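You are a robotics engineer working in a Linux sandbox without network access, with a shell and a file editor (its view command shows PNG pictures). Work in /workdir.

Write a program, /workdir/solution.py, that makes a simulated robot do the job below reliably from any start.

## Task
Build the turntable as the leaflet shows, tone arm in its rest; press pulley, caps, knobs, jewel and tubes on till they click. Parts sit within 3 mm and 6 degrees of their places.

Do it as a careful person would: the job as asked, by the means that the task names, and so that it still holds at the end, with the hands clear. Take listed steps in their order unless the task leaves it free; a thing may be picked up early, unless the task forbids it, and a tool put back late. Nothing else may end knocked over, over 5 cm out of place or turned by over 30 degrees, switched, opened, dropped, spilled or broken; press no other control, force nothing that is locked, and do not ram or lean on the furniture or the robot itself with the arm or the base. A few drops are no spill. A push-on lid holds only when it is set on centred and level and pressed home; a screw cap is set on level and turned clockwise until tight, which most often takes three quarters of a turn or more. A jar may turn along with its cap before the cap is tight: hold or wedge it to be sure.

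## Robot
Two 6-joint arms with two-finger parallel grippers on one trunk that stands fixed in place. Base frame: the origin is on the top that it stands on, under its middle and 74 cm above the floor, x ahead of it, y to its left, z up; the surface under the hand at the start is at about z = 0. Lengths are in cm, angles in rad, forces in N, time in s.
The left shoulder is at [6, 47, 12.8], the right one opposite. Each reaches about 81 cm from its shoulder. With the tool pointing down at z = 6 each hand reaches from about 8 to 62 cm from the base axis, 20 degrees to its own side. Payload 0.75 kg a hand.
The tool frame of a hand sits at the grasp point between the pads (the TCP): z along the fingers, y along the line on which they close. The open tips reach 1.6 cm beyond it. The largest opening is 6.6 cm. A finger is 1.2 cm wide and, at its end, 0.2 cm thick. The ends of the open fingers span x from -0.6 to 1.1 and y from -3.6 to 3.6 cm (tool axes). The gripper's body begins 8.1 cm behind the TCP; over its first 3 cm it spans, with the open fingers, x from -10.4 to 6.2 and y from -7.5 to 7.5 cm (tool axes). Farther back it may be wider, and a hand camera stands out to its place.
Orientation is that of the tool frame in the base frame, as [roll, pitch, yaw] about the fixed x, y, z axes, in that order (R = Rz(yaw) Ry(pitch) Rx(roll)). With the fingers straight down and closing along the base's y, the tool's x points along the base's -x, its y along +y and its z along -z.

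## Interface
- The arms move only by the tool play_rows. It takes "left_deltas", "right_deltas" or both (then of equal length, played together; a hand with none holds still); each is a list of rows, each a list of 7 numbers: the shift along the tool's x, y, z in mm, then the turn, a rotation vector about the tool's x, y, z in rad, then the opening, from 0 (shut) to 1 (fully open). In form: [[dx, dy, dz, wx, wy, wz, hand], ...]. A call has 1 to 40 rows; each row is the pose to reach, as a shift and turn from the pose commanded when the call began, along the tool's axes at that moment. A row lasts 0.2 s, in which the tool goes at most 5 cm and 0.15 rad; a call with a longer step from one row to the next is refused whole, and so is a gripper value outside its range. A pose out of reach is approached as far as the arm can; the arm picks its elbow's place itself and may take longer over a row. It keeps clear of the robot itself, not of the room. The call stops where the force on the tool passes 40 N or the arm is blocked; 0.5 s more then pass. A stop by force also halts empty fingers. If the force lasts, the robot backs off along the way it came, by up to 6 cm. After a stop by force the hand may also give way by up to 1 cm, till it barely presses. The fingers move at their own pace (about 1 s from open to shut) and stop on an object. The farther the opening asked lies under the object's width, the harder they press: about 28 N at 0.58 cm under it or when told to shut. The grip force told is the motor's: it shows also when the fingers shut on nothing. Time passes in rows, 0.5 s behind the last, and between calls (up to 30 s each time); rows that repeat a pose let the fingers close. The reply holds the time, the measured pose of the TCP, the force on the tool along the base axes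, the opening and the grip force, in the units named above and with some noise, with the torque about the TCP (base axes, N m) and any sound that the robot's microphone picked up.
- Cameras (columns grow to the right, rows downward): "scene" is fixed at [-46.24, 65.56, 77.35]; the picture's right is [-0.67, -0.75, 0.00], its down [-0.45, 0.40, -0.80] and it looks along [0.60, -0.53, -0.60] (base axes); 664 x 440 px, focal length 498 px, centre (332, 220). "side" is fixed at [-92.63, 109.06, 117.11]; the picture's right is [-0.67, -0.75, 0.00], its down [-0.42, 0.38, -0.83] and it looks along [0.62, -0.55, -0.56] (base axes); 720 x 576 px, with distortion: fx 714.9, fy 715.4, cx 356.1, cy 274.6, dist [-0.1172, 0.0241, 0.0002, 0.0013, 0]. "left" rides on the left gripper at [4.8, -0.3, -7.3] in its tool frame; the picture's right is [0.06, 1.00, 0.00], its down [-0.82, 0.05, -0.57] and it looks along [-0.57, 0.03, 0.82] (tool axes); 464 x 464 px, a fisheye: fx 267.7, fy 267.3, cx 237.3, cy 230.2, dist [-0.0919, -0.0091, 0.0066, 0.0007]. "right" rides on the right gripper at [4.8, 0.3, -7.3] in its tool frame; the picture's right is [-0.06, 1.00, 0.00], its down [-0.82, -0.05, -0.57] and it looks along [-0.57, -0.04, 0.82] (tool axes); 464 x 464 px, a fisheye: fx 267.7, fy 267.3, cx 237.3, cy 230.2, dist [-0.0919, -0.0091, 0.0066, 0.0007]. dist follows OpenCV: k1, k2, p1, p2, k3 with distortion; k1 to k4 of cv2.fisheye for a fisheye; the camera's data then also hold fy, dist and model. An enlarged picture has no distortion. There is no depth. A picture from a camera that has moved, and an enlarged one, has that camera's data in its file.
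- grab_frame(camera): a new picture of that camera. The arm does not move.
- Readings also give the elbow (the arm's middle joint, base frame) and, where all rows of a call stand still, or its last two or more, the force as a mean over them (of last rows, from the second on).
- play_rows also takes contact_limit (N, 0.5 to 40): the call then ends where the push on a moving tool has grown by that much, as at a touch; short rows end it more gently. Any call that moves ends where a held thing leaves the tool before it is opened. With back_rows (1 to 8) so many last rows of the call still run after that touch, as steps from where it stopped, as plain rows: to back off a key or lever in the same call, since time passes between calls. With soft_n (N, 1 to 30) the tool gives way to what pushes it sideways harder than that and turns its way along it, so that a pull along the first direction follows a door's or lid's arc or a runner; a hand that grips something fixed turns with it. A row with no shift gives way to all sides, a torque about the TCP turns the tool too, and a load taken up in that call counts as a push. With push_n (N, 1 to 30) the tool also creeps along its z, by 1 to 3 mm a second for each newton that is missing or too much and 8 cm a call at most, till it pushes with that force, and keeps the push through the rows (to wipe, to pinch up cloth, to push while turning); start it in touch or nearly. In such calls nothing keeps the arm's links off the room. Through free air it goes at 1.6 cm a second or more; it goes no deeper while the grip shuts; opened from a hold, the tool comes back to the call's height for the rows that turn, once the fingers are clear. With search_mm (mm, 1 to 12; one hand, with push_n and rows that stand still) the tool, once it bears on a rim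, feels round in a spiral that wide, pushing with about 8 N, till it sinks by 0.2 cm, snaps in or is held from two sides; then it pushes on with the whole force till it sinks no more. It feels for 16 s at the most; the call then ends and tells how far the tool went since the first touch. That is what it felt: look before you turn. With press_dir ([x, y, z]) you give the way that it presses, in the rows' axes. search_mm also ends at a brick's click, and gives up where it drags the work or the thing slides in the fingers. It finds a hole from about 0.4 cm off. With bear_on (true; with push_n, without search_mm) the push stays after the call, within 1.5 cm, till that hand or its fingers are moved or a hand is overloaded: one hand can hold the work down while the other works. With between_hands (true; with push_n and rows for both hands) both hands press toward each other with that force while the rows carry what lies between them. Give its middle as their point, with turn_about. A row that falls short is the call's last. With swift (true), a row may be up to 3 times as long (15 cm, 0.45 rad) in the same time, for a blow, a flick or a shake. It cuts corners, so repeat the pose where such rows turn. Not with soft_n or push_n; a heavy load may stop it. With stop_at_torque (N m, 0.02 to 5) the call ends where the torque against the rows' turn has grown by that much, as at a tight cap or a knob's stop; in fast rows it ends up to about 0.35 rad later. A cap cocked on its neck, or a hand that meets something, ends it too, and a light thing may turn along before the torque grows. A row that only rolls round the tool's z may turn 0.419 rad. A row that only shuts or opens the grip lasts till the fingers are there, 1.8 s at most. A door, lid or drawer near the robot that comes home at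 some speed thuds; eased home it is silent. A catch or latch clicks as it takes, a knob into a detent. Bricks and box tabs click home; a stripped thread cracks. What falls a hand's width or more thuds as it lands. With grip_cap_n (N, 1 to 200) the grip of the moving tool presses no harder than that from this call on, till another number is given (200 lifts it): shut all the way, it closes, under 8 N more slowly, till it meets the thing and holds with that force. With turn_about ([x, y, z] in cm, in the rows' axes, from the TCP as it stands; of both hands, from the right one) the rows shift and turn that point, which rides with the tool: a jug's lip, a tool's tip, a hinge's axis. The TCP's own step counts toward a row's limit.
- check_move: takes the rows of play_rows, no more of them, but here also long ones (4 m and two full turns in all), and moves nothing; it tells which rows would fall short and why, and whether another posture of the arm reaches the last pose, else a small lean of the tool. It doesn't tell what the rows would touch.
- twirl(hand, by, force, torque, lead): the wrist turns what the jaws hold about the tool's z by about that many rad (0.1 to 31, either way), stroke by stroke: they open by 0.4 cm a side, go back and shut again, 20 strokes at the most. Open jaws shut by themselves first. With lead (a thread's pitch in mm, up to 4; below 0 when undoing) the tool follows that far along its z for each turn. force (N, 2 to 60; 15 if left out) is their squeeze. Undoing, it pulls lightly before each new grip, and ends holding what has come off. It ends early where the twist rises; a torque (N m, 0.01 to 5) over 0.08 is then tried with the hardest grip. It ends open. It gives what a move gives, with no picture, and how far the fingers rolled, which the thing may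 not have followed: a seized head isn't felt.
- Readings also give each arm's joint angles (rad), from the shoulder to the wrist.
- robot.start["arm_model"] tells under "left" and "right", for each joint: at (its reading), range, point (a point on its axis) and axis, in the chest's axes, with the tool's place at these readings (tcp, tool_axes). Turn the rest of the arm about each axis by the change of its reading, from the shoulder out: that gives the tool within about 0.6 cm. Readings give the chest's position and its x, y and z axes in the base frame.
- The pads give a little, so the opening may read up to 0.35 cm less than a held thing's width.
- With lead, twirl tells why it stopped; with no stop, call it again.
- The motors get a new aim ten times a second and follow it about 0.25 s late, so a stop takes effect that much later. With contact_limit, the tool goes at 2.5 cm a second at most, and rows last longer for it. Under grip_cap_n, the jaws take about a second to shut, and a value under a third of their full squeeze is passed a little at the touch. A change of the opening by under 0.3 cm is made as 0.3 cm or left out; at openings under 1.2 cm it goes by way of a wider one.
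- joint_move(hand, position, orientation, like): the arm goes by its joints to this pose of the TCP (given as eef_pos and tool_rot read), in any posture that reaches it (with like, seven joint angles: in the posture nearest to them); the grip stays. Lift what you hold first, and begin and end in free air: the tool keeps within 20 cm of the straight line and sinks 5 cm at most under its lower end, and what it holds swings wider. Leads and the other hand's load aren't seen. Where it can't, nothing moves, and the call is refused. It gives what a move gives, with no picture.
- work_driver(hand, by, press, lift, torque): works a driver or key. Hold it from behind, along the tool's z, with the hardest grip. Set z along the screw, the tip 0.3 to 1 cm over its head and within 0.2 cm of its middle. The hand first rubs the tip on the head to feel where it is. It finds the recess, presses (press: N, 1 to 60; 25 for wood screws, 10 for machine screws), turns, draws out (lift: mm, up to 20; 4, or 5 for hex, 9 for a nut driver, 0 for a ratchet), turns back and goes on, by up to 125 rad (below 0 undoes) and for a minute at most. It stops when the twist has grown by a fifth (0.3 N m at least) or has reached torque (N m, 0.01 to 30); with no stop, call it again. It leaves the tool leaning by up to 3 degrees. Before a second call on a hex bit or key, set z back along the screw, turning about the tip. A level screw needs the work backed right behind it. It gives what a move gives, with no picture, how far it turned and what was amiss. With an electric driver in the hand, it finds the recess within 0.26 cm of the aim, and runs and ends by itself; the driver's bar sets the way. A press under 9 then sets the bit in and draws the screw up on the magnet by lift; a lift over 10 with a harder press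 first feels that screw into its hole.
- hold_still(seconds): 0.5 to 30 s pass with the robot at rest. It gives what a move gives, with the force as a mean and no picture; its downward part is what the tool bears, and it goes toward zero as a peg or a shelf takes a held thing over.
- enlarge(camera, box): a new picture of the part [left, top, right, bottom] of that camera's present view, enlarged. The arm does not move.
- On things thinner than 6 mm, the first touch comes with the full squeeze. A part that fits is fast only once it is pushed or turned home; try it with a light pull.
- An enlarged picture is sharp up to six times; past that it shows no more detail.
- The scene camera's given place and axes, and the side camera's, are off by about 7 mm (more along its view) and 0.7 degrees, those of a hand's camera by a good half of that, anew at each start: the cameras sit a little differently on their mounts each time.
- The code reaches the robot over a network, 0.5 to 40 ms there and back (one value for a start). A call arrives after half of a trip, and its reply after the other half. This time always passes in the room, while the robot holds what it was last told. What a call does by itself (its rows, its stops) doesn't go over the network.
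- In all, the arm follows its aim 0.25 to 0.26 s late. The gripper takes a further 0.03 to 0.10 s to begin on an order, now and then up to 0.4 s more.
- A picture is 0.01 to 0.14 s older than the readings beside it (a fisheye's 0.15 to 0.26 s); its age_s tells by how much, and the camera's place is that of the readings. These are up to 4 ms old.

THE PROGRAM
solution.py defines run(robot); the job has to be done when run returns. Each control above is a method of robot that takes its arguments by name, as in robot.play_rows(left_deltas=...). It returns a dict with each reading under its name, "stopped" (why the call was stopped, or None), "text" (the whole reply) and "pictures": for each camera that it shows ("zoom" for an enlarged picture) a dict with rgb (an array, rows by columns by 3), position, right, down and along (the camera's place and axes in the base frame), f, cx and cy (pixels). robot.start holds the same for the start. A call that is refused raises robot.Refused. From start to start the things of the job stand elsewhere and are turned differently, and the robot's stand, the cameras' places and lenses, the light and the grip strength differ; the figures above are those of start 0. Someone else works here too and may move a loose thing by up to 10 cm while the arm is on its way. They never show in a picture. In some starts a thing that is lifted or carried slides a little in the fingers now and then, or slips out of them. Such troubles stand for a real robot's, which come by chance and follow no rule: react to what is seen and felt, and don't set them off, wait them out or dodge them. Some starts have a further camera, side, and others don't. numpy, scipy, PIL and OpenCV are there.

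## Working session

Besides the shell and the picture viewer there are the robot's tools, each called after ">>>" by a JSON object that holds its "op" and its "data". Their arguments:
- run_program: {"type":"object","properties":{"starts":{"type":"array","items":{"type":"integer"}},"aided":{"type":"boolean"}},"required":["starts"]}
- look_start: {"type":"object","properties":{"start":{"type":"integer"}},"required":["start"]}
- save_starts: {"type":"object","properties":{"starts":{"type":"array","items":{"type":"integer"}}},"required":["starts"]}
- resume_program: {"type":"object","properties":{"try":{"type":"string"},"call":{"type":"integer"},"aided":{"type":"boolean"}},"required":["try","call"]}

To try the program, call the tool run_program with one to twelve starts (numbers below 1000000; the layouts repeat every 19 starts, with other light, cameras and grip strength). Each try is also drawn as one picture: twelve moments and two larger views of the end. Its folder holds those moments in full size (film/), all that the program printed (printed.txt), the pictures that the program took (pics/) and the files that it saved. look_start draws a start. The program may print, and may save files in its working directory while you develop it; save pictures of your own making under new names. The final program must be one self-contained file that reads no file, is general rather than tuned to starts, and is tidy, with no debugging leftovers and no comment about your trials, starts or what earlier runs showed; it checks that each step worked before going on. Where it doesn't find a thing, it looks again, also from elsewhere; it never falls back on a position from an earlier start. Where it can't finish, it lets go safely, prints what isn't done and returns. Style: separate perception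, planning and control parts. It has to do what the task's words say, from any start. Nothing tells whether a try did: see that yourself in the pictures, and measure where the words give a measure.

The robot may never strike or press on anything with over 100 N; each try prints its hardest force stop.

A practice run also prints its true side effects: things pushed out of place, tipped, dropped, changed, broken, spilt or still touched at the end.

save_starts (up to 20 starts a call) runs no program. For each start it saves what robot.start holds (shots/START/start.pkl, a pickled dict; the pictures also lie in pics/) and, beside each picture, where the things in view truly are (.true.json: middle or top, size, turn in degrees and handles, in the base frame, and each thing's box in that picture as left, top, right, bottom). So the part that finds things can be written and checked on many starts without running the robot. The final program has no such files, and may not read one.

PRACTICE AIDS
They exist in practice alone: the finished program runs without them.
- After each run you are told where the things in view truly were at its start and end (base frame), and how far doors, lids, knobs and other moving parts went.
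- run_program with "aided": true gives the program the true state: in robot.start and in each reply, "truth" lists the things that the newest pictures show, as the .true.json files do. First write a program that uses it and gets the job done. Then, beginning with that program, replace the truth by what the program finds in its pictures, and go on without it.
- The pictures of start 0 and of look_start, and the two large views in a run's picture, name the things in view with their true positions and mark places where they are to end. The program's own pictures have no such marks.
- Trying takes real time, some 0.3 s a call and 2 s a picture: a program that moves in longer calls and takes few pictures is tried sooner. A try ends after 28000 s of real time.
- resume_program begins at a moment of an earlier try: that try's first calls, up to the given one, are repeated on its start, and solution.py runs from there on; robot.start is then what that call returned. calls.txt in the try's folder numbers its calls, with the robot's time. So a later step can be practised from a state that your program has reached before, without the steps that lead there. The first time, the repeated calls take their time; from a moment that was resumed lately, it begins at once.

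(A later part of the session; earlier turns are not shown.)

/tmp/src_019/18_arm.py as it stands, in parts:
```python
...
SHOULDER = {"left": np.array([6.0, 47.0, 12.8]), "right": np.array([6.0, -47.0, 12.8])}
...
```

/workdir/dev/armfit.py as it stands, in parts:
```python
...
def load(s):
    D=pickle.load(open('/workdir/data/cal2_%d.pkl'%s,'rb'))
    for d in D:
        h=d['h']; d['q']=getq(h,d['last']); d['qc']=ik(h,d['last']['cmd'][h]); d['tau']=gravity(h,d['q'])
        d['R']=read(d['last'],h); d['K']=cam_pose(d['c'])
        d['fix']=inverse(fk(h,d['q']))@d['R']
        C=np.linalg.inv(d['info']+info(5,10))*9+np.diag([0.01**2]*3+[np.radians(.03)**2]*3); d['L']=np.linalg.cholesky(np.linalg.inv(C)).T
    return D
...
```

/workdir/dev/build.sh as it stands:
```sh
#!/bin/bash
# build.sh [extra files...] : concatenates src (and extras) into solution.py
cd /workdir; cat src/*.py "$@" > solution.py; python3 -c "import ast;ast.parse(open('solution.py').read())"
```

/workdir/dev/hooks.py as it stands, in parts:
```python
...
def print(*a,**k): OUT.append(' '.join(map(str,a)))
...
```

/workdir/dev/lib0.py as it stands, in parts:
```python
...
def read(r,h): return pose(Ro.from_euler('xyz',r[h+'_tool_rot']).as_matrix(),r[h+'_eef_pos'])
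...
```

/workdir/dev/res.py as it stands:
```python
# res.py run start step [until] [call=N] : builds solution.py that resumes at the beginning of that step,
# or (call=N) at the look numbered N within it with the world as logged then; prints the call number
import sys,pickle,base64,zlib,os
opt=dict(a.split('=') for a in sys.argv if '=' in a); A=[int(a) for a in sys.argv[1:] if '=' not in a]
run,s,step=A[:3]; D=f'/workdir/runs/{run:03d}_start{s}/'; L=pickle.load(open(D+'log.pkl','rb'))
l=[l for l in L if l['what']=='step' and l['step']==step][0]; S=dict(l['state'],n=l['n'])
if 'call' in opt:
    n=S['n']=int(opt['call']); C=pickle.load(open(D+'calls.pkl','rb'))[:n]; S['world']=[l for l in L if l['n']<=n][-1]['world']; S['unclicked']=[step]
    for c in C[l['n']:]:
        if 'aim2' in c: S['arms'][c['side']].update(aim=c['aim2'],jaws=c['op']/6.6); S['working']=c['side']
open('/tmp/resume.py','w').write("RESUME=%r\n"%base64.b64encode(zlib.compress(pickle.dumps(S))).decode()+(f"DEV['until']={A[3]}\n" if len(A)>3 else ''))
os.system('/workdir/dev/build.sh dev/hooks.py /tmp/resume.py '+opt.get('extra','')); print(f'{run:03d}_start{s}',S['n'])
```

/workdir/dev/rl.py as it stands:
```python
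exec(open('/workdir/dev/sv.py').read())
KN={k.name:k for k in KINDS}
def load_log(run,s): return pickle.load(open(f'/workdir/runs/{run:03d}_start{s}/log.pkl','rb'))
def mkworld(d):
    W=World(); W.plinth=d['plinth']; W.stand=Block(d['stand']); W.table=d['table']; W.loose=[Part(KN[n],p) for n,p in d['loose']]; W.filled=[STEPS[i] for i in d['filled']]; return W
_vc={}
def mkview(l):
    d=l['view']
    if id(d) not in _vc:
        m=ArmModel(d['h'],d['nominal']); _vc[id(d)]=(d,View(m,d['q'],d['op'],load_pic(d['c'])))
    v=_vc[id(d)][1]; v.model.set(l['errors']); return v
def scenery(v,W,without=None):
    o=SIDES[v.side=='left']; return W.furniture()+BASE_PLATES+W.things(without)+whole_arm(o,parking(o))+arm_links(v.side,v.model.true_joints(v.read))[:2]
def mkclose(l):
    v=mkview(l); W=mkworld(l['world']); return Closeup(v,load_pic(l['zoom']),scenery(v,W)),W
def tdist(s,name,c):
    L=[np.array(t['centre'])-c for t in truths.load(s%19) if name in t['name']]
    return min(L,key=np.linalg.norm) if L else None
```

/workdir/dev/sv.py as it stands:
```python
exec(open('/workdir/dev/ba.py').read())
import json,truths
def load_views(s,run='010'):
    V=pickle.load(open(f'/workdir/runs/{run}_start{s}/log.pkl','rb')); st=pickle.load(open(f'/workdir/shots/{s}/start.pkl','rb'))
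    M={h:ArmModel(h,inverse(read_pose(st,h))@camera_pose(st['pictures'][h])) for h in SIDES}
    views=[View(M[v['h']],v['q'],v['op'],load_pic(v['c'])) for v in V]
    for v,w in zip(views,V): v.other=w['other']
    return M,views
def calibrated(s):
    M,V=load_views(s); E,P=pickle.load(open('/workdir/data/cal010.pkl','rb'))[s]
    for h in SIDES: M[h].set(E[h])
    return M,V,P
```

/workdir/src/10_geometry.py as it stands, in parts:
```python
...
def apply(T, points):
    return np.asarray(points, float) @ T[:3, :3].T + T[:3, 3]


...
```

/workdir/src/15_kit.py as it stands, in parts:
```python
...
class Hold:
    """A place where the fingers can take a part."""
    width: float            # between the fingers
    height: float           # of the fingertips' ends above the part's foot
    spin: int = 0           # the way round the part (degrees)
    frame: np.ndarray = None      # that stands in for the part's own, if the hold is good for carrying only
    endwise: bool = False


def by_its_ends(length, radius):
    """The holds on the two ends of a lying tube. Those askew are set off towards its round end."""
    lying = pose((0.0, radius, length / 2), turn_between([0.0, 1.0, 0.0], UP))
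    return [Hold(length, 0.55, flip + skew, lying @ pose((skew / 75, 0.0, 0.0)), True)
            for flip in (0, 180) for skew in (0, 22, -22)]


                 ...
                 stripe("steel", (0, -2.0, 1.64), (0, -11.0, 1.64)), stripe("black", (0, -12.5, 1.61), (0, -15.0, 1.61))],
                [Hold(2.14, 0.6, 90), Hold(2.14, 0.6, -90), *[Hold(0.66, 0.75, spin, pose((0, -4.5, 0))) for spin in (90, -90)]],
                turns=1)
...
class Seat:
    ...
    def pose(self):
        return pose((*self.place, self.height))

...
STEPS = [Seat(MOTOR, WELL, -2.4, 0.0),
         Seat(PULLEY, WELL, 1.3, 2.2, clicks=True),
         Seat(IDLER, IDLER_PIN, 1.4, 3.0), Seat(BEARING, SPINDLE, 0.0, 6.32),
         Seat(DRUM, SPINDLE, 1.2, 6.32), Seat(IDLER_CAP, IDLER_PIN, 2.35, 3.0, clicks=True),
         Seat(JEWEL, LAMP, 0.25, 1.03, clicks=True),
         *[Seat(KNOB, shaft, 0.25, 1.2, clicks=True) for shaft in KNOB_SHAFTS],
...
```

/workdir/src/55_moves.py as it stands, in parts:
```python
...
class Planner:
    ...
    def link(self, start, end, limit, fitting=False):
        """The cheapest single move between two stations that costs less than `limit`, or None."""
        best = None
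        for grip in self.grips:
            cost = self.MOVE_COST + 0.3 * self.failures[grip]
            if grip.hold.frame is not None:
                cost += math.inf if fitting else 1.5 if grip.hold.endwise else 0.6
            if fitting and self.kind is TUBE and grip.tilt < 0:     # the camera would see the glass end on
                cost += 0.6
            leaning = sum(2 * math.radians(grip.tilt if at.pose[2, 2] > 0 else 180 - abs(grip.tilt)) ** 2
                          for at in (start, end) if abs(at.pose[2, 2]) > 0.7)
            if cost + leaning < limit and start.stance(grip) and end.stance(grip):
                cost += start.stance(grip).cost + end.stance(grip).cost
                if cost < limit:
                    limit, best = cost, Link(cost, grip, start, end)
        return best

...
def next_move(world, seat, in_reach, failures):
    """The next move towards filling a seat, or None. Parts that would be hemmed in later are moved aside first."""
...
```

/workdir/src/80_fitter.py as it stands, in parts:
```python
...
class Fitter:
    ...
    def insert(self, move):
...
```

```bash
cd /workdir && cat runs/028_start14/dev.txt | cut -c1-200
```

```text
13 tube call 421
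5.32 180 -20 cost 1.36 gap 0.26 margin 0.02 [0.57, 0.57] [-6.0, 1.0, 144.0, 12.0, 69.0, 12.0] True
5.32 202 -20 cost 0.31 gap 0.65 margin 0.45 [0.53, 0.53] [8.0, -11.0, 150.0, 4.0, 61.0, 8.0] True
5.32 202 -20 cost 1.24 gap 0.34 margin 1.54 [0.33, 0.95] [1.0, 1.0, 143.0, 8.0, 69.0, -2.0] True
5.32 180 -30 cost 1.0 gap 0.33 margin -0.24 [0.55, 0.55] [-4.0, -3.0, 146.0, 11.0, 66.0, 14.0] True
5.32 180 -30 cost 1.99 gap 0.21 margin 0.66 [0.6, 0.6] [-8.0, 10.0, 139.0, 13.0, 75.0, 9.0] True
5.32 202 -30 cost 0.65 gap 0.59 margin 1.25 [0.55, 0.55] [6.0, -2.0, 144.0, 5.0, 67.0, 6.0] True
5.32 202 -30 cost 0.8 gap 0.29 margin 0.18 [0.76, 0.14] [14.0, -13.0, 151.0, -0.0, 59.0, 19.0] True
5.32 202 -30 cost 1.8 gap 0.3 margin 1.66 [0.36, 0.99] [1.0, 10.0, 138.0, 8.0, 76.0, -2.0] True
5.32 180 -40 cost 1.56 gap 0.27 margin 0.4 [0.58, 0.58] [-7.0, 6.0, 141.0, 12.0, 72.0, 10.0] True
5.32 202 -40 cost 1.12 gap 0.54 margin 1.64 [0.58, 0.58] [5.0, 7.0, 139.0, 5.0, 73.0, 5.0] True
5.32 202 -40 cost 1.21 gap 0.23 margin 0.88 [0.78, 0.16] [11.0, -4.0, 146.0, 2.0, 65.0, 15.0] True
5.32 180 -35 cost 1.26 gap 0.3 margin 0.08 [0.56, 0.56] [-6.0, 1.0, 144.0, 12.0, 69.0, 12.0] True
5.32 202 -35 cost 0.87 gap 0.56 margin 1.58 [0.56, 0.56] [6.0, 3.0, 142.0, 5.0, 70.0, 5.0] True
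5.32 202 -35 cost 0.99 gap 0.26 margin 0.56 [0.77, 0.15] [12.0, -8.0, 148.0, 1.0, 62.0, 17.0] True
5.32 180 -45 cost 0.91 gap 0.38 margin -0.19 [0.55, 0.55] [-4.0, -3.0, 146.0, 11.0, 66.0, 14.0] True
5.32 180 -45 cost 1.9 gap 0.24 margin 0.72 [0.6, 0.6] [-8.0, 10.0, 139.0, 13.0, 75.0, 9.0] True
5.32 202 -45 cost 1.46 gap 0.2 margin 1.2 [0.79, 0.17] [10.0, 0.0, 143.0, 2.0, 68.0, 14.0] True
5.32 202 -45 cost 1.9 gap 0.24 margin 1.63 [0.6, 0.6] [5.0, 11.0, 137.0, 6.0, 77.0, 4.0] True
5.32 180 -50 cost 1.16 gap 0.35 margin 0.13 [0.57, 0.57] [-6.0, 2.0, 143.0, 12.0, 69.0, 12.0] True
2.2 0 -105 cost 1.18 gap 0.47 margin 0.66 [0.31, 1.16] [20.0, -7.0, 146.0, -0.0, 62.0, -46.0] False
2.2 0 -125 cost 0.77 gap 0.77 margin 1.34 [0.77, 0.77] [41.0, 2.0, 142.0, -15.0, 69.0, -15.0] False
2.2 0 -125 cost 1.94 gap 0.35 margin -0.17 [1.21, 0.35] [51.0, 1.0, 146.0, -22.0, 68.0, 5.0] False
2.2 0 -125 cost 1.95 gap 0.35 margin 1.63 [0.35, 1.21] [32.0, 6.0, 138.0, -8.0, 73.0, -33.0] True
2.2 0 -135 cost 1.49 gap 0.45 margin 1.93 [0.81, 0.81] [43.0, 10.0, 138.0, -16.0, 75.0, -12.0] False
2.2 0 125 cost 1.15 gap 0.77 margin 0.85 [0.77, 0.77] [40.0, 0.0, 143.0, -15.0, 70.0, 165.0] False
2.2 0 125 cost 2.07 gap 0.35 margin 1.2 [1.21, 0.35] [31.0, 5.0, 139.0, -9.0, 73.0, 147.0] True
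2.2 0 135 cost 2.62 gap 0.32 margin 1.76 [1.24, 0.39] [35.0, 12.0, 135.0, -11.0, 79.0, 151.0] True
Stopped: x.
Not done: tube, platter, spindle cap, arm rest, arm pillar, tone arm, counterweight
```

```bash
cd /workdir && python3 dev/res.py 19 14 13 14
```

```text
019_start14 419
```

>>> {"op": "resume_program", "data": {"try": "019_start14", "call": 419}}

```text
start 14: the program ran to its end; ended at 1277 s after 43 calls; force stops 0; side effects: none; picture: runs/029_start14/film.png
truly, at the start (base frame, cm): turntable plinth middle [31.7, -2.1, 5.5], turned -89.0 degrees; motor middle [23.3, 18.4, 2.3], turned -179.0 degrees; idler wheel middle [14.3, 5.5, 0.5], turned -17.0 degrees; thrust bearing middle [32.3, 18.7, 0.6], turned 39.0 degrees; drive drum middle [28.4, 34.8, 1.3], turned -30.0 degrees; platter middle [48.2, 39.0, 1.9], turned 82.0 degrees; counterweight middle [32.5, -23.4, 0.7], turned 154.0 degrees; arm rest middle [43.0, -26.9, 2.9], turned -3.0 degrees; arm pillar middle [47.6, -13.8, 2.9], turned -141.0 degrees; capacitor middle [26.9, -58.2, 1.9], turned -158.0 degrees; tone arm middle [9.9, -17.1, 1.6], turned 143.0 degrees; motor pulley middle [32.3, -29.5, 0.7], turned -8.0 degrees; idler cap middle [34.9, -52.9, 0.6], turned 2.0 degrees; spindle cap middle [42.6, -42.6, 0.7], turned -36.0 degrees; lamp jewel middle [4.7, -28.9, 0.7], turned 126.0 degrees; plain knob middle [30.3, -34.7, 0.9], turned -175.0 degrees
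truly, at the end (base frame, cm): turntable plinth middle [31.7, -2.1, 5.5], turned -89.0 degrees; motor middle [32.0, 10.7, 4.5], turned -178.0 degrees; idler wheel middle [34.0, 9.1, 6.5], turned -16.0 degrees; drive drum middle [32.1, 4.8, 7.1], turned -74.0 degrees; platter middle [48.2, 39.0, 1.9], turned 82.0 degrees; counterweight middle [32.5, -23.4, 0.7], turned 154.0 degrees; arm rest middle [43.0, -26.9, 2.9], turned -3.0 degrees; arm pillar middle [47.6, -13.8, 2.9], turned -141.0 degrees; capacitor middle [40.6, -3.1, 6.5], turned -83.0 degrees; tone arm middle [9.9, -17.1, 1.6], turned 143.0 degrees; motor pulley middle [32.0, 10.7, 6.5], turned 15.0 degrees; idler cap middle [33.9, 9.0, 7.5], turned 89.0 degrees; spindle cap middle [42.6, -42.6, 0.7], turned -36.0 degrees; lamp jewel middle [22.7, -4.1, 5.5], turned 125.0 degrees; plain knob middle [28.2, -16.0, 5.7], turned -144.0 degrees; plain knob middle [23.8, -16.1, 5.7], turned 121.0 degrees
Not done: platter, spindle cap, arm rest, arm pillar, tone arm, counterweight
```

```bash
cd /workdir && cat runs/029_start14/dev.txt | cut -c1-200
```

```text
13 tube call 421
 move  right 202 -20 ly relay [18.5, -44.05, 1.01] cost 6.67 cpu 36
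 hover 0.66 [18.45, -44.26, 1.03]
 held 0.4 [-0.04, -0.05, -0.01] [0.0, -0.0, -0.0]
 move  left 0 45 ly seat [30.91, -2.94, 5.69] cost 3.52 cpu 3
 hover 0.67 [30.48, -2.62, 5.58]
 held 0.53 [-0.12, 0.01, 0.03] [-0.0, 1.0, 0.0]
 down [0.01, -0.01, 1.0] [0.45, 0.09] [-0.0, 0.09]
 press 0,1,6 (0,9,9)  0,-1,13 (-11,20,0)  6,-11,17 (-13,23,-12) snap 1,0,-3 (-16,20,-10)  CLICK
Stopped: dev stop.
Not done: platter, spindle cap, arm rest, arm pillar, tone arm, counterweight
```

```bash
cd /workdir && cat > /tmp/e3.py <<'EOF'
import sys; sys.path.insert(0,'/workdir/dev'); from ed import *
sub('src/15_kit.py','''    endwise: bool = False
''','''    risk: float = 0.0       # what it costs to plan with this hold
    endwise: bool = False
''')
sub('src/15_kit.py','''lying @ pose((skew / 75, 0.0, 0.0)), True)''','''lying @ pose((skew / 75, 0.0, 0.0)), 2.3 if skew else 1.5, True)''')
sub('src/15_kit.py','pose((0, -4.5, 0)))','pose((0, -4.5, 0)), 0.6)')
sub('src/55_moves.py','''            cost = self.MOVE_COST + 0.3 * self.failures[grip]
            if grip.hold.frame is not None:
                cost += math.inf if fitting else 1.5 if grip.hold.endwise else 0.6
''','''            if fitting and grip.hold.frame is not None:
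                continue
            cost = self.MOVE_COST + grip.hold.risk + 0.3 * self.failures[grip]
''')
EOF
python3 /tmp/e3.py; python3 - <<'EOF'
exec(open('/workdir/dev/rl.py').read())
WW=pickle.load(open('data/worlds.pkl','rb'))
for s,d in sorted(WW.items()):
    W=mkworld(d); out=[]
    for p in W.loose:
        P=apply(p.pose,p.kind.points)
        r=min(np.linalg.norm((p.centre-S)[:2]) for S in SHOULDER.values()); e=min(np.linalg.norm((P-S)[:,:2],axis=1).min() for S in SHOULDER.values())
        if r<16 or e<14: out.append(f'{p.kind.name} {r:.1f}/{e:.1f}')
    print(s,out)
EOF
python3 dev/res.py 19 15 6 7
```

```text
0 ['knob 15.7/14.6', 'drive drum 13.8/11.1']
1 ['drive drum 15.6/12.9', 'knob 12.5/11.3', 'motor pulley 13.1/12.3']
2 ['motor 13.6/12.0']
3 ['arm pillar 16.0/14.7', 'idler wheel 12.1/10.3', 'knob 15.8/14.7']
4 ['motor 15.0/13.4']
5 ['motor 12.6/11.0', 'motor pulley 14.6/13.8']
6 ['drive drum 14.3/11.6']
7 ['knob 14.3/13.1', 'thrust bearing 13.9/12.8', 'motor 15.0/13.4']
8 ['drive drum 15.9/13.2']
9 ['motor 13.3/11.7', 'drive drum 16.6/13.9']
10 ['arm pillar 15.3/14.0']
11 []
12 ['knob 15.3/14.2']
13 ['lamp jewel 14.6/13.8']
14 ['tube 12.8/10.9']
15 ['lamp jewel 12.3/11.5']
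16 ['counterweight 12.5/11.3']
17 ['arm pillar 15.6/14.3', 'counterweight 15.4/14.2']
18 ['thrust bearing 13.0/11.9']
019_start15 300
```

>>> {"op": "resume_program", "data": {"try": "019_start15", "call": 300}}

```text
start 15: the program ran to its end; ended at 775 s after 29 calls; force stops 0; side effects: none; picture: runs/030_start15/film.png
truly, at the start (base frame, cm): turntable plinth middle [30.7, -12.9, 5.5], turned 92.0 degrees; motor middle [2.9, 25.9, 2.3], turned 86.0 degrees; idler wheel middle [13.5, 5.2, 0.5], turned -79.0 degrees; thrust bearing middle [27.5, 36.7, 0.6], turned -47.0 degrees; drive drum middle [13.4, 16.1, 1.3], turned 117.0 degrees; platter middle [38.8, 21.1, 1.9], turned -12.0 degrees; counterweight middle [21.7, -40.8, 0.7], turned -88.0 degrees; arm rest middle [45.8, -29.1, 2.9], turned -42.0 degrees; arm pillar middle [33.5, -56.2, 2.9], turned -6.0 degrees; capacitor middle [42.8, -64.7, 1.9], turned -170.0 degrees; tone arm middle [33.6, -35.0, 1.6], turned -88.0 degrees; motor pulley middle [32.0, -41.1, 0.7], turned -46.0 degrees; idler cap middle [26.8, -40.7, 0.6], turned -77.0 degrees; spindle cap middle [27.4, -54.6, 0.7], turned 123.0 degrees; lamp jewel middle [18.8, -45.9, 0.7], turned 52.0 degrees; plain knob middle [34.7, -49.3, 0.9], turned 173.0 degrees
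truly, at the end (base frame, cm): turntable plinth middle [30.7, -12.9, 5.5], turned 92.0 degrees; motor middle [30.6, -25.8, 4.5], turned -3.0 degrees; idler wheel middle [28.7, -24.1, 6.5], turned -87.0 degrees; thrust bearing middle [30.4, -20.0, 5.2], turned -45.0 degrees; drive drum middle [30.5, -20.0, 7.1], turned 74.0 degrees; platter middle [38.8, 21.1, 1.9], turned -12.0 degrees; counterweight middle [21.7, -40.8, 0.7], turned -88.0 degrees; arm rest middle [45.8, -29.1, 2.9], turned -42.0 degrees; arm pillar middle [33.5, -56.2, 2.9], turned -6.0 degrees; capacitor middle [42.8, -64.7, 1.9], turned -170.0 degrees; tone arm middle [33.6, -35.0, 1.6], turned -88.0 degrees; motor pulley middle [30.6, -25.8, 6.5], turned -62.0 degrees; idler cap middle [28.7, -24.1, 7.5], turned -1.0 degrees; spindle cap middle [27.4, -54.6, 0.7], turned 123.0 degrees; lamp jewel middle [39.7, -10.8, 5.5], turned 142.0 degrees; plain knob middle [34.7, -49.3, 0.9], turned 173.0 degrees
Not done: knob, knob, knob, capacitor, tube, tube, tube, platter, spindle cap, arm rest, arm pillar, tone arm, counterweight
```

```bash
cd /workdir && cat runs/030_start15/dev.txt | cut -c1-200
```

```text
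6 lamp jewel call 302
 move  right 0 -20 up seat [18.24, -46.31, 0.7] cost 1.99 cpu 4
 hover 0.74 [18.48, -46.29, 0.7]
 held 0.4 [0.01, -0.08, -0.02] [-0.0, -0.0, -0.0]
 down [0.1, 0.11, 1.26] [0.39] [0.07, 0.02]
 press 1,1,2 (7,2,39)  1,0,7 (-3,4,-2)  0,-2,16 (0,6,-17) snap -9,-11,-4 (-1,4,-15)  CLICK
Stopped: dev stop.
Not done: knob, knob, knob, capacitor, tube, tube, tube, platter, spindle cap, arm rest, arm pillar, tone arm, counterweight
```

```bash
cd /workdir && python3 dev/res.py 19 5 1 2 call=107
```

```text
019_start5 107
```

>>> {"op": "resume_program", "data": {"try": "019_start5", "call": 107}}

```text
start 5: the program ran to its end; ended at 269 s after 29 calls; force stops 0; side effects: none; picture: runs/031_start5/film.png
truly, at the start (base frame, cm): turntable plinth middle [31.7, -4.7, 5.5], turned -160.0 degrees; motor middle [8.3, 34.5, 2.3], turned -125.0 degrees; idler wheel middle [27.0, 43.7, 0.5], turned -177.0 degrees; thrust bearing middle [15.7, 22.9, 0.6], turned -32.0 degrees; drive drum middle [42.2, 45.4, 1.3], turned 101.0 degrees; platter middle [34.7, 26.2, 1.9], turned -82.0 degrees; counterweight middle [33.5, -43.6, 0.7], turned -118.0 degrees; arm rest middle [26.4, -49.7, 2.9], turned 9.0 degrees; arm pillar middle [27.7, -56.2, 2.9], turned -79.0 degrees; capacitor middle [33.0, -32.3, 1.9], turned 84.0 degrees; tone arm middle [33.5, -23.8, 1.6], turned -90.0 degrees; motor pulley middle [20.8, -43.2, 0.7], turned -142.0 degrees; idler cap middle [21.8, -54.8, 0.6], turned -118.0 degrees; spindle cap middle [31.3, -27.7, 0.7], turned -153.0 degrees; lamp jewel middle [40.8, -41.5, 0.7], turned 120.0 degrees; plain knob middle [45.7, -32.6, 0.9], turned -56.0 degrees
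truly, at the end (base frame, cm): turntable plinth middle [31.7, -4.7, 5.5], turned -160.0 degrees; motor middle [43.9, -0.9, 4.5], turned 44.0 degrees; idler wheel middle [27.0, 43.7, 0.5], turned -177.0 degrees; thrust bearing middle [15.7, 22.9, 0.6], turned -32.0 degrees; drive drum middle [42.2, 45.4, 1.3], turned 101.0 degrees; platter middle [34.7, 26.2, 1.9], turned -82.0 degrees; counterweight middle [33.5, -43.6, 0.7], turned -118.0 degrees; arm rest middle [26.4, -49.7, 2.9], turned 9.0 degrees; arm pillar middle [27.7, -56.2, 2.9], turned -79.0 degrees; capacitor middle [33.0, -32.3, 1.9], turned 84.0 degrees; tone arm middle [33.5, -23.8, 1.6], turned -90.0 degrees; motor pulley middle [43.9, -0.9, 6.5], turned 101.0 degrees; idler cap middle [21.8, -54.8, 0.6], turned -118.0 degrees; spindle cap middle [31.3, -27.7, 0.7], turned -153.0 degrees; lamp jewel middle [40.8, -41.5, 0.7], turned 120.0 degrees; plain knob middle [45.7, -32.6, 0.9], turned -56.0 degrees
Not done: idler wheel, thrust bearing, drive drum, idler cap, lamp jewel, knob, knob, knob, capacitor, tube, tube, tube, platter, spindle cap, arm res
```

```bash
cd /workdir && cat runs/031_start5/dev.txt | cut -c1-260; python3 dev/res.py 17 10 12 13 call=375
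```

```text
1 motor pulley call 109
 poke Poke(side='right', hold=None, tilt=20)
 press 3,4,7 (7,1,17)  1,2,10 (3,0,13)  4,4,17 (-6,-7,4)  0,-3,18 (-7,-6,2)  1,0,23 (-11,-9,0)  5,3,29 (-14,-8,-1)  1,0,30 (-15,-9,-2)  5,4,35 (-16,-9,-3)  0,0,0 (-6,-9,16)  
 after 0.59 0.02 [-0.03, 0.01, 0.09] [0.0, -1.0, 0.0]
 poke Poke(side='right', hold=None, tilt=12)
 press 4,5,7 (2,5,17)  -5,-5,6 (-5,-3,14)  6,7,17 (-3,-2,11)  -3,-3,16 (-4,-2,0) snap 1,0,1 (-3,-3,7)  CLICK
Stopped: dev stop.
Not done: idler wheel, thrust bearing, drive drum, idler cap, lamp jewel, knob, knob, knob, capacitor, tube, tube, tube, platter, spindle cap, arm rest, arm pillar, tone arm, counterweight
017_start10 375
```

>>> {"op": "resume_program", "data": {"try": "017_start10", "call": 375}}

```text
start 10: the program ran to its end; ended at 1181 s after 162 calls; force stops 0; side effects: none; picture: runs/032_start10/film.png
truly, at the start (base frame, cm): turntable plinth middle [35.0, 9.7, 5.5], turned -91.0 degrees; motor middle [11.8, 17.0, 2.3], turned -18.0 degrees; idler wheel middle [32.6, 51.1, 0.5], turned -177.0 degrees; thrust bearing middle [41.5, 52.7, 0.6], turned -170.0 degrees; drive drum middle [6.2, 29.0, 1.3], turned 7.0 degrees; platter middle [37.4, 38.4, 1.9], turned 93.0 degrees; counterweight middle [11.6, -28.4, 0.7], turned 28.0 degrees; arm rest middle [20.1, 3.9, 2.9], turned -165.0 degrees; arm pillar middle [20.5, -41.4, 2.9], turned 140.0 degrees; capacitor middle [24.8, -31.2, 1.9], turned -32.0 degrees; tone arm middle [52.5, -19.2, 1.6], turned 36.0 degrees; motor pulley middle [33.3, -16.6, 0.7], turned -76.0 degrees; idler cap middle [14.6, -6.6, 0.6], turned 40.0 degrees; spindle cap middle [19.3, -1.5, 0.7], turned 114.0 degrees; lamp jewel middle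 [41.9, -27.0, 0.7], turned -130.0 degrees; plain knob middle [33.5, -10.9, 0.9], turned 91.0 degrees
truly, at the end (base frame, cm): turntable plinth middle [35.0, 9.6, 5.5], turned -91.0 degrees; motor middle [35.7, 22.4, 4.5], turned -4.0 degrees; idler wheel middle [37.7, 20.7, 6.5], turned 91.0 degrees; thrust bearing middle [35.7, 16.6, 5.2], turned 99.0 degrees; drive drum middle [35.6, 16.6, 7.1], turned 21.0 degrees; platter middle [37.4, 38.4, 1.9], turned 93.0 degrees; counterweight middle [11.6, -28.4, 0.7], turned 28.0 degrees; arm rest middle [20.1, 3.9, 2.9], turned -165.0 degrees; arm pillar middle [20.5, -41.4, 2.9], turned 140.0 degrees; capacitor middle [43.8, 8.3, 6.5], turned 71.0 degrees; tone arm middle [52.5, -19.2, 1.6], turned 36.0 degrees; motor pulley middle [35.7, 22.4, 6.5], turned -92.0 degrees; idler cap middle [37.6, 20.7, 7.5], turned 22.0 degrees; spindle cap middle [19.3, -1.5, 0.7], turned 114.0 degrees; lamp jewel middle [26.0, 8.0, 5.5], turned -71.0 degrees; plain knob middle [26.6, -4.0, 5.7], turned 90.0 degrees
Not done: tube, platter, spindle cap, arm rest, arm pillar, tone arm, counterweight
```

```bash
cd /workdir && cat runs/032_start10/dev.txt | cut -c1-260
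```

```text
12 tube call 377
 poke Poke(side='right', hold=None, tilt=4)
 press 0,2,3 (7,5,21)  1,2,3 (-5,-14,-61)  -1,-1,-1 (-8,-17,-61)  
 after 0.18 0.11 NONE
 after 0.04 0.47 NONE
 after 0.09 0.45 NONE
tube: it is not in its place; trying again
  believe False tube -1 [35.2, -4.4, 2.7] e0.26 c0.50 g0.30=0.33; knob 1 [35.4, -3.7, 0.9] e0.00 c0.50 g0.30=0.00; counterweight 1 [35.9, -3.7, 0.6] e0.00 c0.50 g0.30=0.00;
  believe False tube 0 [61.5, -6.2, 1.1] e0.45 c0.53 g0.14=0.38; tone arm 1 [59.0, -5.1, 1.5] e0.18 c0.50 g0.22=0.26; tube 1 [61.5, -6.4, 2.7] e0.19 c0.50 g0.17=0.25;
  believe False tube 0 [40.5, -1.8, 5.7] e0.26 c0.63 g0.78=0.42; tube 0 [40.5, -1.8, 5.7] e0.24 c0.62 g0.83=0.41; tube 0 [38.3, -4.7, 5.7] e0.26 c0.45 g0.70=0.38;
  believe True tube 0 [40.6, -1.7, 5.6] e0.27 c0.61 g0.80=0.43; tube 0 [40.0, -2.5, 5.7] e0.18 c0.36 g0.76=0.29; arm rest 1 [40.3, -1.7, 7.5] e0.14 c0.50 g0.80=0.29;
 search search_deck ['tube'] -> [] calls 9
 search find_again ['tube'] -> [] calls 14
 move  right 0 90 ly relay [26.59, -12.27, 1.09] cost 4.64 cpu 144
 hover 0.54 [26.74, -12.36, 1.06]
 held 0.43 [0.05, -0.02, -0.01] [0.0, 0.0, 0.0]
 move  right 0 50 ly seat [6.02, -17.0, 1.09] cost 3.61 cpu 78
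 hover 0.57 [5.6, -16.69, 1.1]
   jump right 433 [-0.09, 0.73, 0.28, -0.64, -0.37, 0.21]
 held 0.42 [-0.03, 0.0, 0.07] [-0.0, 1.0, 0.0]
 down [0.32, 0.47, 2.77] [2.74] [0.46, 0.61]
 held 0.49 [-0.1, -0.0, -0.02] [-0.0, 1.0, 0.0]
 down [0.45, 0.51, 2.82] [2.82] [0.54, 0.65]
 held 0.52 [-0.02, 0.02, 0.0] [-0.0, 0.0, 0.0]
 down [0.43, 0.45, 2.74] [2.71] [0.54, 0.6]
 held 0.52 [-0.03, 0.0, -0.0] [-0.0, -0.0, 0.0]
 down [0.35, 0.41, 2.75] [2.73] [0.44, 0.66]
 held 0.51 [-0.04, 0.0, -0.03] [-0.0, -0.0, 0.0]
 down [0.48, 0.24, 2.69] [2.71] [0.57, 0.55]
 held 0.5 [-0.04, -0.01, -0.03] [0.0, -1.0, -0.0]
 down [0.42, 0.31, 2.71] [2.69] [0.44, 0.55]
 held 0.47 [-0.04, -0.0, -0.02] [-0.0, -0.0, 0.0]
 down [0.42, 0.39, 2.69] [2.68] [0.41, 0.47]
tube: it does not go onto its seat; trying again
 held 0.5 [-0.03, 0.02, -0.05] [0.0, -2.0, -0.0]
 move  right 0 58 ly seat [5.78, -16.4, 1.09] cost 3.81 cpu 77
 hover 0.55 [5.97, -16.58, 1.1]
 held 0.55 [-0.0, -0.01, 0.02] [-0.0, 1.0, 0.0]
 down [0.0, -0.02, 1.06] [0.43] [0.06, 0.02]
 press 0,0,4 (6,2,43)  3,9,10 (1,-22,1)  0,4,21 (1,-23,-2)  4,9,23 (5,-29,-1)  3,9,29 (7,-38,-13)  -1,0,1 (7,-37,-4)  
 after 0.4 0.01 [0.01, 0.0, 0.13] [-0.0, 1.0, 0.0]
 poke Poke(side='right', hold=None, tilt=8)
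 press 3,2,5 (9,1,12)  -1,0,10 (-9,-11,6)  0,0,13 (-6,-7,-2) snap -1,-1,0 (-4,-7,2)  CLICK
Stopped: dev stop.
Not done: tube, platter, spindle cap, arm rest, arm pillar, tone arm, counterweight
```

```bash
cd /workdir && cat > /tmp/t4.py <<'EOF'
exec(open('/workdir/dev/rl.py').read())
import cProfile,pstats,time
L=load_log(32,10); l=[l for l in L if l['what']=='move'][0]; W=mkworld(l['world'])
t=time.time(); pr=cProfile.Profile(); pr.enable(); m=next_move(W,STEPS[12],lambda *a:True,collections.Counter()); pr.disable(); print(time.time()-t,m.part.centre,m.grip.side,m.grip.tilt,m.cost,m.seat)
pstats.Stats(pr).sort_stats('cumtime').print_stats(16)
EOF
python3 /tmp/t4.py | cut -c1-150 | grep -v "^$"
```

```text
108.73722624778748 [ 26.593 -12.267   1.092] right 90 4.641220240011156 None
         48170246 function calls (48170238 primitive calls) in 108.727 seconds
   Ordered by: cumulative time
   List reduced from 239 to 16 due to restriction <16>
   ncalls  tottime  percall  cumtime  percall filename:lineno(function)
        1    0.005    0.005  108.737  108.737 /workdir/src/55_moves.py:235(next_move)
    27756    0.051    0.000  108.054    0.004 /workdir/src/55_moves.py:60(stance)
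     7466    0.740    0.000  107.973    0.014 /workdir/src/55_moves.py:75(find_stances)
        2    0.000    0.000  106.731   53.365 /workdir/src/55_moves.py:160(first_move)
        2    0.001    0.001  106.730   53.365 /workdir/src/55_moves.py:169(cheapest_chain)
      263    0.066    0.000  106.479    0.405 /workdir/src/55_moves.py:184(link)
    54437    3.737    0.000   92.852    0.002 /workdir/src/50_routes.py:48(gap)
   272185   24.046    0.000   69.829    0.000 /workdir/src/50_routes.py:23(nearest)
  4482859   56.656    0.000   56.656    0.000 {method 'reduce' of 'numpy.ufunc' objects}
  3283376    0.802    0.000   42.791    0.000 {method 'sum' of 'numpy.ndarray' objects}
   415709    0.128    0.000   14.459    0.000 {method 'max' of 'numpy.ndarray' objects}
     7466    0.109    0.000    7.175    0.001 /workdir/src/50_routes.py:16(__init__)
    45002    0.609    0.000    7.125    0.000 /workdir/src/10_geometry.py:204(surface)
    54437    0.800    0.000    4.166    0.000 /workdir/src/50_routes.py:71(raised)
```

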